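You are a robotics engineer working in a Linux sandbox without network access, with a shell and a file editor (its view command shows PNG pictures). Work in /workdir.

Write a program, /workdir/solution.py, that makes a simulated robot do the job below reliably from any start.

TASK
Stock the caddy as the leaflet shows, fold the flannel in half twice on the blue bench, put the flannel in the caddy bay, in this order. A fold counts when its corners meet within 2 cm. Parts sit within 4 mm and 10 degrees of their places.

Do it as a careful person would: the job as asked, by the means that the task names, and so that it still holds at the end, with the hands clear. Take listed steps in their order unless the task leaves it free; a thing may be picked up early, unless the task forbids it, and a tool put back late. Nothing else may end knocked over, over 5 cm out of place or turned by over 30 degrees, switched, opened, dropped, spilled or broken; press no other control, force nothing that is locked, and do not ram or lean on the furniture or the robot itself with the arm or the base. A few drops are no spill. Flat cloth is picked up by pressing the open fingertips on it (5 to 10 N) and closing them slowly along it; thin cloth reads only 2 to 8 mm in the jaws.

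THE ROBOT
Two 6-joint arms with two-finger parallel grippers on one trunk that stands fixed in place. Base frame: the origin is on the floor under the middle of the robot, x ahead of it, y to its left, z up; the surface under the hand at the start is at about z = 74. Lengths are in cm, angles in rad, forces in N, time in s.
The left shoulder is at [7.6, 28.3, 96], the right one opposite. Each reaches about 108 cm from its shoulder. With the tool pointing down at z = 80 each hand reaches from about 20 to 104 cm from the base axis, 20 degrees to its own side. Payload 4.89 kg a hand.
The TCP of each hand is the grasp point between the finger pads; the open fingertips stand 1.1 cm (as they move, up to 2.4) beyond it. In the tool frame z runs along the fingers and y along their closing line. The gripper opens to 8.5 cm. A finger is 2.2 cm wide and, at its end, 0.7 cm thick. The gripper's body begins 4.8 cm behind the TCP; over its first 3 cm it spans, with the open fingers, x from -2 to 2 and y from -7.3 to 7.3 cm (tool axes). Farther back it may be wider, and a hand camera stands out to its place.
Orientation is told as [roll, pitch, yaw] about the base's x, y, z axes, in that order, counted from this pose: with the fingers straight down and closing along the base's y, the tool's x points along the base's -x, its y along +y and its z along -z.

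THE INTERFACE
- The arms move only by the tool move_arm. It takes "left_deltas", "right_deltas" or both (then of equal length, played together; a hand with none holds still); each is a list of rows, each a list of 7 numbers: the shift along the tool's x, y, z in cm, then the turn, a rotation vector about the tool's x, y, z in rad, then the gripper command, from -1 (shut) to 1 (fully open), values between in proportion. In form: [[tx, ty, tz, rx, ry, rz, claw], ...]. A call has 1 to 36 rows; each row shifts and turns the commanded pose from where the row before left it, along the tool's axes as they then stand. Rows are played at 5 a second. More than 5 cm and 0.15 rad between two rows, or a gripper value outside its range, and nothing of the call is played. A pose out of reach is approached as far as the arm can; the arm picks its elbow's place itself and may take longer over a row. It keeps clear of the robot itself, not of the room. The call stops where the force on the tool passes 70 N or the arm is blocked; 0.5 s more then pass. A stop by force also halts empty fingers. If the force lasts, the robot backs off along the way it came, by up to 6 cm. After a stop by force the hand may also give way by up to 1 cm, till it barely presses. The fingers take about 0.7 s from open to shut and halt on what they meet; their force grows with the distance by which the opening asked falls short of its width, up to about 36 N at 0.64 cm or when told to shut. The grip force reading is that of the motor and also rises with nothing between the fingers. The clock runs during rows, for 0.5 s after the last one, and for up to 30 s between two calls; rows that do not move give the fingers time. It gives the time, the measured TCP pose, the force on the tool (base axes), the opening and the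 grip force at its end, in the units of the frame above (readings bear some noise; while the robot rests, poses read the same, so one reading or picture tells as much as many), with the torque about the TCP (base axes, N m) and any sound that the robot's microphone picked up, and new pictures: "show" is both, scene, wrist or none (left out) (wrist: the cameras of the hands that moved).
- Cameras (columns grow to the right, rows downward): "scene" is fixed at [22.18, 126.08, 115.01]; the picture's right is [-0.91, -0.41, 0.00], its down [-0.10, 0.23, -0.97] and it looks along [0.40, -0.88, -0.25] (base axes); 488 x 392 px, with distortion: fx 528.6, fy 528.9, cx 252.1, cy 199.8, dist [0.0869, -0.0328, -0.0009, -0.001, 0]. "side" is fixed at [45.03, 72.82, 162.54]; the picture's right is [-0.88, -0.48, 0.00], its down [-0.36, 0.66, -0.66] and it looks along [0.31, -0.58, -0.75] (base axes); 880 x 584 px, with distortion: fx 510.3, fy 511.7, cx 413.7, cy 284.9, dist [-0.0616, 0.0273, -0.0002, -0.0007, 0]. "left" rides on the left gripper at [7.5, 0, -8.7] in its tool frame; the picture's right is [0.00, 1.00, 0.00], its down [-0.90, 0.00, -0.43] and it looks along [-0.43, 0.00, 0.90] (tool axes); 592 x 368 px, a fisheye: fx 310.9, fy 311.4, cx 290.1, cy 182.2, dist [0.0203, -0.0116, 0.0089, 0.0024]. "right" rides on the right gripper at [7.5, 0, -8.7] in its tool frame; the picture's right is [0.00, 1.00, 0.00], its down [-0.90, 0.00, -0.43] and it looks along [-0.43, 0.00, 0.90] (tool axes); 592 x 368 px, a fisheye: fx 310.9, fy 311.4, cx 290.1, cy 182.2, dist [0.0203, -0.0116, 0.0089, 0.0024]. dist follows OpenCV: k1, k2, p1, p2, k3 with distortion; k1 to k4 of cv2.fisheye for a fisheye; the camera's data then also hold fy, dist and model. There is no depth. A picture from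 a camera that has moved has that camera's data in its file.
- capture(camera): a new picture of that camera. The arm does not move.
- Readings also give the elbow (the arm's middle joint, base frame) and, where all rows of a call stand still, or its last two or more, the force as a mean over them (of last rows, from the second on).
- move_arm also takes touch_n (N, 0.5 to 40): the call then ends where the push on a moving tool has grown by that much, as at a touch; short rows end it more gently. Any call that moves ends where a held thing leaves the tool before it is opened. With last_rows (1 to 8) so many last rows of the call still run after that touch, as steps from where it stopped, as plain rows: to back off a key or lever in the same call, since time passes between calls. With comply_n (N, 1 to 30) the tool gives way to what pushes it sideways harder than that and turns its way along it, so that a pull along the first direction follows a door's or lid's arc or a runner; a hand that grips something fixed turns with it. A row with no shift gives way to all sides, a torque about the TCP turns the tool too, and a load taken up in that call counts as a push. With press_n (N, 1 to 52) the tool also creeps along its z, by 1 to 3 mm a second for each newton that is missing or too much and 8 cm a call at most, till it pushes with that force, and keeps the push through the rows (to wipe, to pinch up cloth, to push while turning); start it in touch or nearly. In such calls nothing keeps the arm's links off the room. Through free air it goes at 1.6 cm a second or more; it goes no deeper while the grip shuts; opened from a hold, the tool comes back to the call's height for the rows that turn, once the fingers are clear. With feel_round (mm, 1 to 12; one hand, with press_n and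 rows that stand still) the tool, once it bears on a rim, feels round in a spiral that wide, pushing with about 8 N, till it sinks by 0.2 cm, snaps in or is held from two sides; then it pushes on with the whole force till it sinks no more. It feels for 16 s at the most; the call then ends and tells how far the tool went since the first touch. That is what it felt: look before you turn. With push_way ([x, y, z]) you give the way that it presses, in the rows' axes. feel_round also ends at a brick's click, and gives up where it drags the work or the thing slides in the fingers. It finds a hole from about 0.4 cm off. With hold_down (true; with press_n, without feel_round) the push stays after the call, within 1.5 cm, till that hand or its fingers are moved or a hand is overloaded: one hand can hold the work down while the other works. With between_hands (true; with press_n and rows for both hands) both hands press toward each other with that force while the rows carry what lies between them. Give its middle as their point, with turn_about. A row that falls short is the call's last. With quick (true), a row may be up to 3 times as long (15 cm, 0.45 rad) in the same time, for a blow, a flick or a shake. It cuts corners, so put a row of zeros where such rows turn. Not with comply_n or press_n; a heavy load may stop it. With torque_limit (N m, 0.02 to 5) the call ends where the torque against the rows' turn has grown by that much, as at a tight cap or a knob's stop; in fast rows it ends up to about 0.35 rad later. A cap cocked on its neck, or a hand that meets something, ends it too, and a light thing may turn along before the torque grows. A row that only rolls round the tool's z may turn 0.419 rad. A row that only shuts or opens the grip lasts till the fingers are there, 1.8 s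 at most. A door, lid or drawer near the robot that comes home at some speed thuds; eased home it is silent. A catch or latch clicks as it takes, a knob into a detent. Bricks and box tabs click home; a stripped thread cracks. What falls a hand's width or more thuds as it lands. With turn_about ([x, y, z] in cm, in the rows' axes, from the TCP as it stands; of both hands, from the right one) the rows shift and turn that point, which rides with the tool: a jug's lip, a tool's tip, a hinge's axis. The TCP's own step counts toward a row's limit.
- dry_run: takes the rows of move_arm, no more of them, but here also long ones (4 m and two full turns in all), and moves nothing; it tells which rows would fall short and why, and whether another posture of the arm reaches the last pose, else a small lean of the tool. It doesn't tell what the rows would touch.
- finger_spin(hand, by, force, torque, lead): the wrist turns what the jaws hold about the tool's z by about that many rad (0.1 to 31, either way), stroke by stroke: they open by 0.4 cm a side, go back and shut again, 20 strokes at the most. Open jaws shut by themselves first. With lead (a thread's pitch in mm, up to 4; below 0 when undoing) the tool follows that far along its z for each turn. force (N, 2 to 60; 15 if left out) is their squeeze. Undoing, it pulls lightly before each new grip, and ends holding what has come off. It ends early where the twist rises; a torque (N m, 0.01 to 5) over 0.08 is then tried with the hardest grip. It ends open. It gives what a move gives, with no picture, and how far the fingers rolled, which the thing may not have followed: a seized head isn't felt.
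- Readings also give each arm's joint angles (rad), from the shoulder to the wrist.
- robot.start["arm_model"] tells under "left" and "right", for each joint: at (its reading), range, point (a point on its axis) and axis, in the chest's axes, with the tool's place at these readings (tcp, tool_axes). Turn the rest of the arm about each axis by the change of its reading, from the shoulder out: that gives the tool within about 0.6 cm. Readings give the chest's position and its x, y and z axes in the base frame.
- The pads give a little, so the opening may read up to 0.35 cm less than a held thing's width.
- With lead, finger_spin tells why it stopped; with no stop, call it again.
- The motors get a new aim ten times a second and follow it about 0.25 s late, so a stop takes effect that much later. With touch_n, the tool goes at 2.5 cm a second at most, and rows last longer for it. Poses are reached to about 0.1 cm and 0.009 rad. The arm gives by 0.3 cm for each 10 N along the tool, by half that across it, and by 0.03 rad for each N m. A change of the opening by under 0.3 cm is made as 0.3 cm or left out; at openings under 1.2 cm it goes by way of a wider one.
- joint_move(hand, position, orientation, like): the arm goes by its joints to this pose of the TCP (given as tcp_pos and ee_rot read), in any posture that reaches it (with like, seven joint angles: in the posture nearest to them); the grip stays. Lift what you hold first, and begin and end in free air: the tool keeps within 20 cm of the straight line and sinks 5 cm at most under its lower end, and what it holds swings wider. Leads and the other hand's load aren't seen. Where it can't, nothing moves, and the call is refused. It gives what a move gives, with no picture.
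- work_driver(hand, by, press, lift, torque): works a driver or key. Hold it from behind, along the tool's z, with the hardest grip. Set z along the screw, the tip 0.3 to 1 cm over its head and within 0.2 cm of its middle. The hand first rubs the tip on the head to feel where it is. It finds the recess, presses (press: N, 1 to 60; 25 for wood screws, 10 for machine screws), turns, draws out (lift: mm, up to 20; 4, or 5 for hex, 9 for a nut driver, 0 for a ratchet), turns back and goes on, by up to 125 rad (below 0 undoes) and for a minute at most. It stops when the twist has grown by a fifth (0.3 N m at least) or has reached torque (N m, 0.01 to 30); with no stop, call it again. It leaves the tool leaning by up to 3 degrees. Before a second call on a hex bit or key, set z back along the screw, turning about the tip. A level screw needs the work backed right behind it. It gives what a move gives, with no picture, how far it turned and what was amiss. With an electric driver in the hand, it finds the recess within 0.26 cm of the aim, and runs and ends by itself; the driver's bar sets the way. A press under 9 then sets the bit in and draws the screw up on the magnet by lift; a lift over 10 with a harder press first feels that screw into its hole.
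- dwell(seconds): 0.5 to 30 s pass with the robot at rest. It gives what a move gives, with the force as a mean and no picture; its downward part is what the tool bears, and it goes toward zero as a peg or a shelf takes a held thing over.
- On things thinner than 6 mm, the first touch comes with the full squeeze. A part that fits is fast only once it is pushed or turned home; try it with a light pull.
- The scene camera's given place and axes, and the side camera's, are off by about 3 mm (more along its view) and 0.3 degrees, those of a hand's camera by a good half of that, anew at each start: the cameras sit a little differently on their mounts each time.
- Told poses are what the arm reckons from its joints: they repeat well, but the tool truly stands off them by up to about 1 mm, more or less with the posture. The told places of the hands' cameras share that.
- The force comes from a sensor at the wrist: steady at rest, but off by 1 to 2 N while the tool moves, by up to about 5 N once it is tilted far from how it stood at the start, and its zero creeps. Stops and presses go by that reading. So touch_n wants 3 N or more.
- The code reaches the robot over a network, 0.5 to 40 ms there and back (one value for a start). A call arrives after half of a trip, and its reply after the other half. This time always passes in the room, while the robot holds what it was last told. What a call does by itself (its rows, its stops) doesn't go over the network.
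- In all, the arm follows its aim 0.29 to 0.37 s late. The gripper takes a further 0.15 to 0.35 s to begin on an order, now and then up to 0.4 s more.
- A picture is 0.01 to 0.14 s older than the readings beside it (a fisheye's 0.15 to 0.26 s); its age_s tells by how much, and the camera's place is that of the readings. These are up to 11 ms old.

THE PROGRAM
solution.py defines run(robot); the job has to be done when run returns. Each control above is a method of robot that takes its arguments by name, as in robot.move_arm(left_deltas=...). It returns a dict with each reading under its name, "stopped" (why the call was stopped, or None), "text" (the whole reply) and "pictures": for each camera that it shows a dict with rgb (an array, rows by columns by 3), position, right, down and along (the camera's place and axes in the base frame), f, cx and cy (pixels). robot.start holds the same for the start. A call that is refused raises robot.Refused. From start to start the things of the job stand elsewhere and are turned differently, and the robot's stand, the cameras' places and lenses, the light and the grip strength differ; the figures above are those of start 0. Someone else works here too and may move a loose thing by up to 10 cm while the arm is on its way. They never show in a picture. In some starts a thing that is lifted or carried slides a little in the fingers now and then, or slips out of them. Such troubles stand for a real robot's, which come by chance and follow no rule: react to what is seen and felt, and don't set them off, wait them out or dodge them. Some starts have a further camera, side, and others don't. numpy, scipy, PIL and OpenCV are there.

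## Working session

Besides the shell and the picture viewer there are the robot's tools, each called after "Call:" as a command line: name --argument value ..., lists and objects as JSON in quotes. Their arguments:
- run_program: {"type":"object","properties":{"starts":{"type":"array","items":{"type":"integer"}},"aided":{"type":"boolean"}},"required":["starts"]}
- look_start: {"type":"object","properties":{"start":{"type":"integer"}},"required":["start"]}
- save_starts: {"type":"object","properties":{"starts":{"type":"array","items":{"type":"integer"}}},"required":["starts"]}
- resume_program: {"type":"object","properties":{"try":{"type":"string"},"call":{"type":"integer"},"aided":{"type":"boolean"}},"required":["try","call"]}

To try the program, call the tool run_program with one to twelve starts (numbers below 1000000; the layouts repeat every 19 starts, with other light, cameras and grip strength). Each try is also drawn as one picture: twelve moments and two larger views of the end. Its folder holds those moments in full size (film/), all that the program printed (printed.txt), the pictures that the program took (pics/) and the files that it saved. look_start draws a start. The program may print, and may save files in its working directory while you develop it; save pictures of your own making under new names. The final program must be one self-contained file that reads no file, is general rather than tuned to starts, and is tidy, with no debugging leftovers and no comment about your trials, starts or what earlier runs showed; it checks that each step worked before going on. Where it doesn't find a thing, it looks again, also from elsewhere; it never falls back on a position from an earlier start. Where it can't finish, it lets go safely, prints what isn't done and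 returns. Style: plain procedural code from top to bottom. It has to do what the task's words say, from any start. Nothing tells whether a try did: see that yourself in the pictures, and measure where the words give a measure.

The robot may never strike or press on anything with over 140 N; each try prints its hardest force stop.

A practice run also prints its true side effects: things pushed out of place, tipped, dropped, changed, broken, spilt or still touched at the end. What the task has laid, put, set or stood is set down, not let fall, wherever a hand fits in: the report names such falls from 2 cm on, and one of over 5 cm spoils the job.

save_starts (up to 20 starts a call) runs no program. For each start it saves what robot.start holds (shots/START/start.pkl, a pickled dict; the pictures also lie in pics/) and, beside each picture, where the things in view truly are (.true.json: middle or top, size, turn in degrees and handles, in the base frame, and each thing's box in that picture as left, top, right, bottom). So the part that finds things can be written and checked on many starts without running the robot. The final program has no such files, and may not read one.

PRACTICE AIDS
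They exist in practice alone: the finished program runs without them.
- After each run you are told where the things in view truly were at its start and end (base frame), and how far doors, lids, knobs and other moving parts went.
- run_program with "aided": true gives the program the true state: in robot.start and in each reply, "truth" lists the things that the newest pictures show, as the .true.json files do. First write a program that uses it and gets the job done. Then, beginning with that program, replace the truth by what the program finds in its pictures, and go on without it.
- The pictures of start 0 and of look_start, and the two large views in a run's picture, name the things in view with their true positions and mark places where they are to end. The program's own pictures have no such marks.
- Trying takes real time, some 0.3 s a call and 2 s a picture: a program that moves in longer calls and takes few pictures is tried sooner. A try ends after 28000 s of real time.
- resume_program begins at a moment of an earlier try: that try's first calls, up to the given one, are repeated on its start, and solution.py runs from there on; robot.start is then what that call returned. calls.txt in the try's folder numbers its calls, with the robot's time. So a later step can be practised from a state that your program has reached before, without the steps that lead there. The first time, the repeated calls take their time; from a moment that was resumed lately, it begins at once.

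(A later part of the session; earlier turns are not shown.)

```bash
cd /workdir; ls; wc -l src/*
```

```text
all.py
an.py
an2.py
an3.py
b.sh
build.py
dev
devcam.py
g.sh
lg.sh
mont.py
off.py
ov.py
pics
runs
shots
show.py
solution.py
src
src_old1
src_old2
src_old3
src_old4
src_old5
src_old6
src_old7
start0
sv.py
t1.py
t10.py
t11.py
t12.py
t13.py
t14.py
t15.py
t16.py
t17.py
t2.py
t20.py
t21.py
t22.py
t3.py
t4.py
t5.py
t6.py
t7.py
t8.py
t9.py
truth.py
v
   403 src/a_core.py
   108 src/b_caddy.py
   151 src/c_parts.py
   363 src/d_stock.py
   205 src/e_flannel.py
   249 src/f_handle.py
   146 src/g_spread.py
   353 src/h_fold.py
    73 src/i_main.py
  2051 total
```

```bash
cd /workdir; cat src/a_core.py src/b_caddy.py
```

```text
"""Stock the shoe-shine caddy, spread and fold the flannel, and lay it in the caddy's bay.

Lengths are in cm, angles in rad, all in the base frame. Everything is found with the hand cameras.
"""
import itertools
import math
import time, pickle  #DEV

import cv2
import numpy as np
from scipy import ndimage
from scipy.optimize import least_squares
from scipy.spatial.transform import Rotation

BENCH_Z = 74.0
AHEAD = np.array([1.0, 0.0])
LEFT = np.array([0.0, 1.0])
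UP = np.array([0.0, 0.0, 1.0])
DOWN = np.diag([-1.0, 1.0, -1.0])
HANDS = ("left", "right")
OTHER = {"left": "right", "right": "left"}
SIDE = {"left": 1.0, "right": -1.0}
CAMERA_AT = np.array([7.5, 0.0, -8.7])
OPEN = 8.5

state = {}
np.set_printoptions(precision=2, suppress=True, linewidth=200)  #DEV
def log(*a):  #DEV
    if 'logf' in state: print(f"[{state['reply']['time']:.0f}|{state['calls']}|{time.time()-state['t0']:.0f}]", *a, file=state['logf'], flush=True)  #DEV
def ft(tag, snap=False):  #DEV
    if snap:  #DEV
        r = state["robot"].capture(camera="scene"); state["calls"] += 1  #DEV
        if r.get("truth"): state["T"].update({t["name"]: t for t in r["truth"]})  #DEV
    f = state["T"].get("flannel")  #DEV
    if f and "own_corners" in f: c = np.array(f["own_corners"]); log("FT", tag, c.tolist(), "open", f["lies_open"], "top", f["top_z"], "sides", np.linalg.norm(c - np.roll(c, 1, 0), axis=1).round(1), np.linalg.norm(c[:2] - c[2:], axis=1).round(1)); return c  #DEV


def rel(tag, hands):  #DEV
    c = ft(tag, True)  #DEV
    if c is not None: [log("REL", tag, h, tip_of(h), opening(h)) for h in hands]  #DEV
def keep(tag):  #DEV
    pickle.dump({k: v for k, v in state.items() if k not in ("robot", "logf", "reply", "pose", "t0")}, open(f"s{state['calls']:04d}.pkl", "wb")); log("KEEP", tag, state["calls"])  #DEV
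def restore(robot, path):  #DEV
    begin(robot); state.update(pickle.load(open("/workdir/runs/" + path, "rb"))); note(robot.start); state["calls"] -= 1  #DEV
class Trouble(Exception):
    """A step did not work out."""


# ---------------------------------------------------------------- geometry

def unit(v):
    return np.asarray(v, float) / (np.linalg.norm(v) + 1e-12)


def heading(angle):
    return np.array([math.cos(angle), math.sin(angle)])


def bearing(v):
    return math.atan2(v[1], v[0])


def across(v):
    return np.array([-v[1], v[0]])


def frame(angle):
    """Rows for the way of this angle and the way to its left."""
    return np.array([heading(angle), across(heading(angle))])


def wrap(angle, period=2 * math.pi):
    return (angle + period / 2) % period - period / 2


def at_height(xy, z):
    return np.array([xy[0], xy[1], z], float)


def spin(rotvec):
    return cv2.Rodrigues(np.asarray(rotvec, float))[0]


def angle_between(a, b):
    return Rotation.from_matrix(a.T @ b).magnitude()


def tool_axes(yaw=0.0, lean=(0.0, 0.0)):
    """Fingers down, turned by yaw, then their tips swung toward `lean` by its length."""
    return spin([lean[1], -lean[0], 0.0]) @ spin(yaw * UP) @ DOWN


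def yaw_and_lean(axes):
    lean = unit(axes[:2, 2]) * math.acos(np.clip(-axes[2, 2], -1, 1))
    return bearing((spin([-lean[1], lean[0], 0.0]) @ axes @ DOWN)[:, 0]), lean


def tip_length(width):
    """How far the fingertips stand beyond the TCP at this opening."""
    return math.sqrt(5.73 ** 2 - (width / 2 - 0.54) ** 2) - 3.27


def shoulder(hand):
    return np.array([6.0, 42.0 * SIDE[hand], 96.0])


def arm_plane(hand, position, axes):
    """The wrist's place as seen from the shoulder, and the bearing of the upright plane in which the arm swings."""
    wrist = position - 24.2 * axes[:, 2] - shoulder(hand)
    return wrist, bearing(wrist) + SIDE[hand] * math.asin(13.4 / max(np.hypot(*wrist[:2]), 30.0))


def spare_reach(hand, position, axes):
    """Length left in the arm at this pose; negative where the pose cannot be taken."""
    wrist, plane = arm_plane(hand, position, axes)
    normal = at_height(across(heading(plane)), 0)
    link = np.cross(axes[:, 2], normal)
    if np.hypot(*wrist[:2]) < 30 or np.linalg.norm(link) < 0.35 or abs(yaw_and_lean(axes)[0] - plane) > 2.8:
        return -1.0
    return 81.7 - np.linalg.norm(wrist - (wrist @ normal) * normal - 10.0 * unit(link))


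def arm_balls(hand, position, axes):
    """Rows of (x, y, z, radius) that cover the end of the forearm, the wrist, the gripper and, in the last six, the fingers."""
    wrist, plane = arm_plane(hand, position, axes)
    normal = at_height(across(heading(plane)), 0)
    link = unit(np.cross(axes[:, 2], normal))
    knee = wrist - 10.0 * link
    forearm = knee + SIDE[hand] * 13.4 * normal
    rods = [(wrist, knee - 4.0 * link, 4.5), (knee, forearm, 5.0), (forearm, 0.7 * forearm + 5.0 * UP, 4.5)]
    rods = [(start + shoulder(hand), end + shoulder(hand), radius) for start, end, radius in rods]
    rods += [(position + axes @ start, position + axes @ end, radius) for start, end, radius in (
        ((0, -5.0, -4.5), (0, 5.0, -4.5), 2.3), ((0, 0, -8), (0, 0, -28), 4.2), ((4, 0, -12), CAMERA_AT, 2.5),
        ((-4.5, 0, -10.5), (-4.5, 0, -13), 2.2), ((0, -2.5, 0), (0, 2.5, 0), 2.0))]
    return np.vstack([np.c_[np.linspace(start, end, 6), np.full(6, radius)] for start, end, radius in rods])


def gap_between(first, second):
    """The least distance between two sets of balls."""
    return (np.linalg.norm(first[:, None, :3] - second[:, :3], axis=-1) - first[:, None, 3] - second[:, 3]).min()


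def outward(hand, xy):
    return unit(np.asarray(xy)[:2] - shoulder(hand)[:2])


# ---------------------------------------------------------------- moving the arms

def note(reply):
    state["reply"] = reply
    state["calls"] += 1  #DEV
    if reply.get("truth"): state["T"].update({t["name"]: t for t in reply["truth"]})  #DEV
    for hand in HANDS:
        axes = Rotation.from_euler("xyz", reply[hand + "_ee_rot"]).as_matrix() @ DOWN
        state["pose"][hand] = (np.array(reply[hand + "_tcp_pos"], float), axes)
    return reply


def begin(robot):
    state.update(robot=robot, pose={}, mount={hand: np.zeros(6) for hand in HANDS})
    state.update(calls=-1, T={}, t0=time.time(), logf=open("log.txt", "w"), shots=0)  #DEV
    note(robot.start)
    state["asked"] = {hand: min(opening(hand), OPEN) for hand in HANDS}


def place_of(hand):
    return state["pose"][hand][0]


def axes_of(hand):
    return state["pose"][hand][1]


def yaw_of(hand):
    return yaw_and_lean(axes_of(hand))[0]


def opening(hand):
    return state["reply"][hand + "_width"]


def play(tracks, **options):
    """Plays lists of (position, axes, opening), one entry a row. Tells whether nothing stopped them."""
    count = max(len(track) for track in tracks.values())
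    tracks = {hand: track + track[-1:] * (count - len(track)) for hand, track in tracks.items()}
    before = dict(state["pose"])
    for first in range(0, count, 36):
        deltas = {}
        for hand, track in tracks.items():
            rows = []
            for position, axes, width in track[first:first + 36]:
                last_position, last_axes = before[hand]
                turn = Rotation.from_matrix(last_axes.T @ axes).as_rotvec()
                row = [*last_axes.T @ (position - last_position), *turn, np.clip(2 * width / OPEN - 1, -1, 1)]
                rows.append([float(value) for value in row])
                before[hand] = (position, axes)
                state["asked"][hand] = width
            deltas[hand + "_deltas"] = rows
        reply = note(state["robot"].move_arm(**deltas, show="none", **options))
        for h in tracks: log("   mv", h, place_of(h), "err", place_of(h) - before[h][0], f"{angle_between(axes_of(h), before[h][1]):.3f}", "ypl", np.r_[yaw_and_lean(axes_of(h))], "F", reply[h + "_contact_force"], "M", np.round(100 * axes_of(h).T @ reply[h + "_moment"], 1), "w", opening(h), reply[h + "_grip_force"], (reply["stopped"] or "")[:110], options or "", [v for k, v in reply.items() if "sound" in k or "heard" in k] or "")  #DEV
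        if not reply["stopped"] and max(np.linalg.norm(place_of(hand) - before[hand][0]) for hand in tracks) > 1.5: log("TEXT", reply["text"][:600].replace("\n", " "))  #DEV
        if reply["stopped"] or max(np.linalg.norm(place_of(hand) - before[hand][0]) for hand in tracks) > 2.0:
            return False
    return True


def travel(ways, step=4.0, rest=0, **options):
    """Takes the hands together through lists of (position, axes, opening); None keeps a value."""
    now = {hand: (*state["pose"][hand], state["asked"][hand]) for hand in ways}
    tracks = {hand: [] for hand in ways}
    for index in range(max(len(way) for way in ways.values())):
        goals, count = {}, 1
        for hand, way in ways.items():
            wish = (*way[min(index, len(way) - 1)], None, None, None)
            goals[hand] = [old if new is None else new for old, new in zip(now[hand], wish)]
            turn = np.r_[yaw_and_lean(goals[hand][1])] - np.r_[yaw_and_lean(now[hand][1])]
            count = max(count, math.ceil(np.linalg.norm(goals[hand][0] - now[hand][0]) / step),
                        math.ceil((abs(turn[0]) + np.linalg.norm(turn[1:])) / 0.14))
        for hand in ways:
            start, end = (np.r_[(pose[0], *yaw_and_lean(pose[1]))] for pose in (now[hand], goals[hand]))
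            for mix in np.linspace(start, end, count + 1)[1:]:
                tracks[hand].append((mix[:3], tool_axes(mix[3], mix[4:]), goals[hand][2]))
        now = goals
    return play({hand: track + track[-1:] * rest for hand, track in tracks.items()}, **options)


def move(hand, position=None, axes=None, width=None, **options):
    return travel({hand: [(position, axes, width)]}, **options)


def settle(hand, position, axes):
    """Trims away what is left of the pose error."""
    for _ in range(4):
        tip_error = place_of(hand) - position + 5 * (axes_of(hand) - axes)[:, 2]
        if np.linalg.norm(tip_error) < 0.04 and angle_between(axes_of(hand), axes) < 0.006:
            break
        move(hand, position, axes, rest=1)


def route(hand, position, axes, height, width=None):
    """Way points that go up to `height`, across and down again."""
    start = place_of(hand)
    way = [(at_height(start, height),)] if start[2] < height - 0.5 else []
    way.append((at_height(position, max(height, position[2])), axes, width))
    return way + ([(position,)] if position[2] < height else [])


def park(*hands):
    rests = {hand: np.array([46.0, 50.0 * SIDE[hand], 104.0]) for hand in hands}
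    ways = {hand: route(hand, rest, tool_axes(), BENCH_Z + 14) for hand, rest in rests.items() if np.linalg.norm(place_of(hand) - rest) > 1}
    if ways:
        travel(ways, step=4.8)


# ---------------------------------------------------------------- pictures

def mounted(view, mount):
    """The camera's place and axes, corrected for how it sits on the hand."""
    position, axes = view["told"]
    return {**view, "position": position + axes @ mount[:3], "axes": axes @ spin(mount[3:])}


def project(view, points):
    local = (np.asarray(points, float) - view["position"]) @ view["axes"]
    radius = np.hypot(local[..., 0], local[..., 1]) + 1e-9
    angle = np.arctan2(radius, local[..., 2])
    bent = angle * np.polyval([*view["dist"][::-1], 1.0], angle ** 2)
    return view["centre"] + view["focal"] * local[..., :2] * (bent / radius)[..., None]


def rays(view, pixels):
    flat = (np.asarray(pixels, float) - view["centre"]) / view["focal"]
    bent = np.linalg.norm(flat, axis=-1) + 1e-9
    angle = bent
    for _ in range(5):
        angle = bent / np.polyval([*view["dist"][::-1], 1.0], angle ** 2)
    local = np.concatenate([flat * (np.sin(angle) / bent)[..., None], np.cos(angle)[..., None]], -1)
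    return local @ view["axes"].T


def on_level(view, pixels, z):
    ray = rays(view, pixels)
    return view["position"] + ray * ((z - view["position"][2]) / np.minimum(ray[..., 2], -1e-3))[..., None]


def sample(image, pixels, outside=0.0):
    return ndimage.map_coordinates(np.asarray(image, np.float32), [pixels[..., 1], pixels[..., 0]], order=1, cval=outside)


def box_points(xs, ys, zs):
    return np.array([[x, y, z] for x in xs for y in ys for z in zs], float)


def hull_mask(view, clouds, margin=0):
    mask = np.zeros(view["rgb"].shape[:2], np.uint8)
    for cloud in clouds:
        cv2.fillConvexPoly(mask, cv2.convexHull(np.round(project(view, cloud)).astype(np.int32)), 1)
    return cv2.dilate(mask, disc(margin)) > 0


def disc(radius):
    return cv2.getStructuringElement(cv2.MORPH_ELLIPSE, (2 * int(radius) + 1,) * 2)


def finger_clouds(position, axes, width):
    """Convex point sets that cover the fingers and their links."""
    half, tip, clouds = width / 2, tip_length(width), []
    for side in (-1, 1):
        end = box_points((-1.1, 1.1), (side * half, side * (half + 0.75)), (tip,))
        root = box_points((-1.1, 1.1), (side * half, side * (half + 1.3)), (tip - 3.8,))
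        knuckle = box_points((-1.9, 1.9), (side * (half + 0.1), side * (half + 3.3)), (tip - 3.9,))
        base = box_points((-2.0, 2.0), (side * 0.5, side * 7.0), (-4.8, -7.0))
        clouds += [np.vstack([end, root]), np.vstack([knuckle, base])]
    return [position + cloud @ axes.T for cloud in clouds]


def make_view(picture, hand, pose, width):
    """A picture with its camera, and with its colours taken relative to the bench's blue."""
    axes = np.array([picture["right"], picture["down"], picture["along"]], float).T
    view = mounted({"rgb": np.asarray(picture["rgb"]), "told": (np.array(picture["position"], float), axes),
                    "centre": np.array([picture["cx"], picture["cy"]]), "dist": list(picture["dist"]),
                    "focal": np.array([picture["f"], picture["fy"]]), "pose": pose}, state["mount"][hand])
    colour = cv2.GaussianBlur(view["rgb"].astype(np.float32), (0, 0), 0.8) + 1
    blue = (colour[..., 2] > 1.3 * colour[..., 0]) & (colour[..., 2] > 1.1 * colour[..., 1]) & (colour[..., 2] > 40)
    if blue.mean() > 0.04 or ("blue", hand) not in state:
        state["blue", hand] = np.median(colour[blue], 0) if blue.any() else np.array([70.0, 87.0, 107.0])
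    colour /= state["blue", hand]
    logs = np.log(colour)
    view.update(colour=colour, red=logs[..., 0] - logs[..., 1], blue=logs[..., 2] - logs[..., 1], light=logs[..., 1])
    view["seen"] = ~hull_mask(view, finger_clouds(*pose, width), 7)
    view["bench"] = (np.abs(view["red"] - view["blue"]) < 0.2) & (np.abs(view["blue"]) < 0.14) & view["seen"]
    return view


def look(hand):
    reply = state["robot"].capture(camera=hand)
    picture = reply["pictures"][hand]
    state["calls"] += 1; state["shots"] += 1  #DEV
    if reply.get("truth"): state["T"].update({t["name"]: t for t in reply["truth"]})  #DEV
    pickle.dump((picture, hand, state["pose"][hand], opening(hand), state["mount"][hand], reply.get("truth")), open(f"v{state['calls']:04d}.pkl", "wb"))  #DEV
    log("   look", hand)  #DEV
    return make_view(picture, hand, state["pose"][hand], opening(hand))


def camera_pose(camera, yaw=0.0, lean=(0.0, 0.0)):
    axes = tool_axes(yaw, lean)
    return np.asarray(camera, float) - axes @ CAMERA_AT, axes


# ---------------------------------------------------------------- maps of the bench

CELL = 0.25
MAP_ORIGIN = np.array([40.0, -80.0])
MAP_XY = MAP_ORIGIN + CELL * np.stack(np.mgrid[:380, :640], -1)


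def to_map(view, image, z=BENCH_Z):
    points = np.concatenate([MAP_XY, np.full(MAP_XY.shape[:2] + (1,), z)], -1)
    return sample(image, project(view, points))


def map_value(grid, xy, outside=0.0):
    return sample(grid, ((np.asarray(xy)[..., :2] - MAP_ORIGIN) / CELL)[..., ::-1], outside)


def largest(mask):
    labels, count = ndimage.label(mask)
    return labels == 1 + np.argmax(np.bincount(labels.ravel())[1:]) if count else np.zeros_like(mask, bool)


def filled_hull(mask):
    hull = np.zeros(mask.shape, np.uint8)
    if mask.any():
        cv2.fillConvexPoly(hull, cv2.convexHull(np.argwhere(mask)[:, ::-1].astype(np.int32)), 1)
    return hull > 0


def bare_bench(views):
    """Map of where some picture shows the bare blue top."""
    bare = np.any([to_map(view, view["bench"]) > 0.5 for view in views], 0).astype(np.uint8)
    return cv2.morphologyEx(cv2.morphologyEx(bare, cv2.MORPH_CLOSE, disc(1)), cv2.MORPH_OPEN, disc(2)) > 0


def depth_inside(mask):
    return ndimage.distance_transform_edt(mask) * CELL


def note_things(free):
    """Keeps maps of how far each place is from what takes up the bench's top, and from its edge."""
    taken = cv2.morphologyEx((state["top"] & ~free).astype(np.uint8), cv2.MORPH_OPEN, disc(5)) > 0
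    taken |= caddy_map(0.0)
    state["room"] = depth_inside(~taken) - depth_inside(taken)
    state["inside"] = depth_inside(state["top"]) - depth_inside(~state["top"])


def overlap(balls, height):
    """How deep these balls reach into the bench, or into things of this height on it."""
    low = balls[:, 2] - balls[:, 3] - BENCH_Z
    things = np.minimum(balls[:, 3] - map_value(state["room"], balls, 9.0), height - low)
    bench = np.minimum(balls[:, 3] + map_value(state["inside"], balls, -9.0), -low)
    return max(things.max(), bench.max(), 0.0)


# ---------------------------------------------------------------- finding the caddy

# The caddy's own frame: x from the pockets toward the bay, origin in its middle.
CADDY_SIZE = np.array([30.5, 22.5])
DECK = 2.3
BAY_MIDDLE = np.array([3.8, 0.0])
POCKETS = {"jar": ((-11.52, 7.77), (4.6,)), "brush": ((-9.71, -1.1), (2.84, 9.3)),
           "eraser": ((-13.51, -1.1), (2.25, 5.03)),
           "white dauber": ((-13.41, -8.57), (1.72,)), "red dauber": ((-9.61, -8.57), (1.72,))}


def from_caddy(caddy, points):
    """Base-frame places of points on the deck; caddy is (x, y, yaw, deck height)."""
    points = np.asarray(points, float)
    xy = caddy[:2] + points[..., :1] * heading(caddy[2]) + points[..., 1:2] * across(heading(caddy[2]))
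    return np.concatenate([xy, np.full(xy.shape[:-1] + (1,), caddy[3])], -1)


def caddy_clouds():
    """Convex point sets that cover the caddy and what stands in its pockets."""
    boxes = (box_points((-15.3, 15.3), (-11.3, 11.3), (-DECK, 0.7)), box_points((-14.7, -8.3), (-9.8, 10.0), (0.0, 3.9)))
    return [from_caddy(state["caddy"], box[:, :2]) + box[:, 2:] * UP for box in boxes]


def rim_points(names):
    """Points on the pockets' rims, with the direction from the pocket onto the deck."""
    points, normals = [], []
    for name in names:
        middle, size = POCKETS[name]
        if len(size) == 1:
            for angle in np.linspace(0, 2 * math.pi, int(12 + 8 * size[0]), endpoint=False):
                normals.append(heading(angle))
                points.append(middle + heading(angle) * size[0] / 2)
            continue
        for normal in np.array([[1, 0], [-1, 0], [0, 1], [0, -1]]):
            half = abs(across(normal) @ size) / 2 - 0.3
            for offset in np.linspace(-half, half, int(4 + 4 * half)):
                normals.append(normal)
                points.append(middle + normal * size / 2 + across(normal) * offset)
    return np.array(points), np.array(normals, float)


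def rim_sightings(view, caddy, names, span):
    """Where the picture steps from dark pocket to light deck, within `span` of each rim point."""
    points, normals = rim_points(names)
    offsets = np.arange(-span - 0.1, span + 0.11, 0.02)
    pixels = project(view, from_caddy(caddy, points[:, None] + normals[:, None] * offsets[:, None]))
    profile = sample(view["colour"][..., 0], pixels)
    slope = ndimage.gaussian_filter1d(profile, 2.5, axis=1, order=1, mode="nearest")[:, 5:-5] / 0.02
    best = slope.argmax(1)
    rows = np.arange(len(best))
    warmth = sample(view["red"] - view["blue"], pixels[rows, np.minimum(best + 17, len(offsets) - 1)])
    visible = sample(view["seen"], pixels).min(1) > 0.5
    good = visible & (slope[rows, best] > 0.8) & (best > 0) & (best < slope.shape[1] - 1) & (abs(warmth - 1.0) < 0.45)
    return points[good], normals[good], pixels[rows, best + 5][good]


def fit_caddy(views, caddy, names, calibrate=False, spans=(0.7, 0.35, 0.25)):
    """Fits the caddy to its pockets' rims, and with `calibrate` the right camera's mount and the deck height too.

    Gives the caddy, the mount and how many rim points a picture agrees on.
    """
    mount = state["mount"]["right"]

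    def unpack(values):
        return (values[:4], values[4:]) if calibrate else (np.r_[values, caddy[3]], mount)

    def misfit(values):
        pose, trial = unpack(values)
        turn = np.array([heading(pose[2]), across(heading(pose[2]))]).T
        errors = [(((on_level(mounted(view, trial), pixels, pose[3])[:, :2] - pose[:2]) @ turn - points) * normals).sum(1)
                  for view, (points, normals, pixels) in zip(views, sightings)]
        prior = np.r_[trial[:3] / 0.2, trial[3:] / 0.003, (pose[3] - BENCH_Z - DECK) / 0.05] * 0.12
        return np.concatenate(errors + [prior])

    agreeing = 0
    for span in spans:
        sightings = [rim_sightings(mounted(view, mount), caddy, names, span) for view in views]
        start = np.r_[caddy, mount] if calibrate else caddy[:3]
        fit = least_squares(misfit, start, loss="cauchy", f_scale=span / 4, x_scale="jac")
        caddy, mount = unpack(fit.x)
        agreeing = (np.abs(fit.fun[:-7]) < 0.08).sum() / len(views)
    return caddy, mount, agreeing


def spot_caddy(views):
    """Rough pose of the caddy from its outline and its pockets, or None."""
    evidence = 0
    for view in views:
        wood = (abs(view["red"] - 0.53) < 0.13) & (abs(view["blue"] + 0.55) < 0.17)
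        evidence = evidence + to_map(view, (2.0 * wood - 1) * view["seen"], BENCH_Z + DECK)
    evidence = np.pad(np.clip(evidence, -1, 1).astype(np.float32), 88)[::2, ::2]
    grid = 2 * CELL * np.stack(np.mgrid[-44:45, -44:45], -1)
    best = (0.45, None)
    for yaw in np.radians(np.arange(-180, 180, 3)):
        local = grid @ np.array([heading(yaw), across(heading(yaw))]).T
        beyond = (np.abs(local) - CADDY_SIZE / 2).max(-1)
        template = np.where(beyond < 0, 1.0, np.where(beyond < 2, -1.0, 0.0))
        for middle, size in POCKETS.values():
            gap = np.abs(local - middle)
            template[np.hypot(*gap.T).T < size[0] / 2 if len(size) == 1 else (gap < np.array(size) / 2).all(-1)] = -3.0
        score = cv2.matchTemplate(evidence, template.astype(np.float32), cv2.TM_CCORR) / np.abs(template).sum()
        if score.max() > best[0]:
            cell = np.array(np.unravel_index(score.argmax(), score.shape))
            best = (score.max(), np.r_[MAP_ORIGIN + 2 * CELL * cell, yaw, BENCH_Z + DECK])
    return best[1]
```

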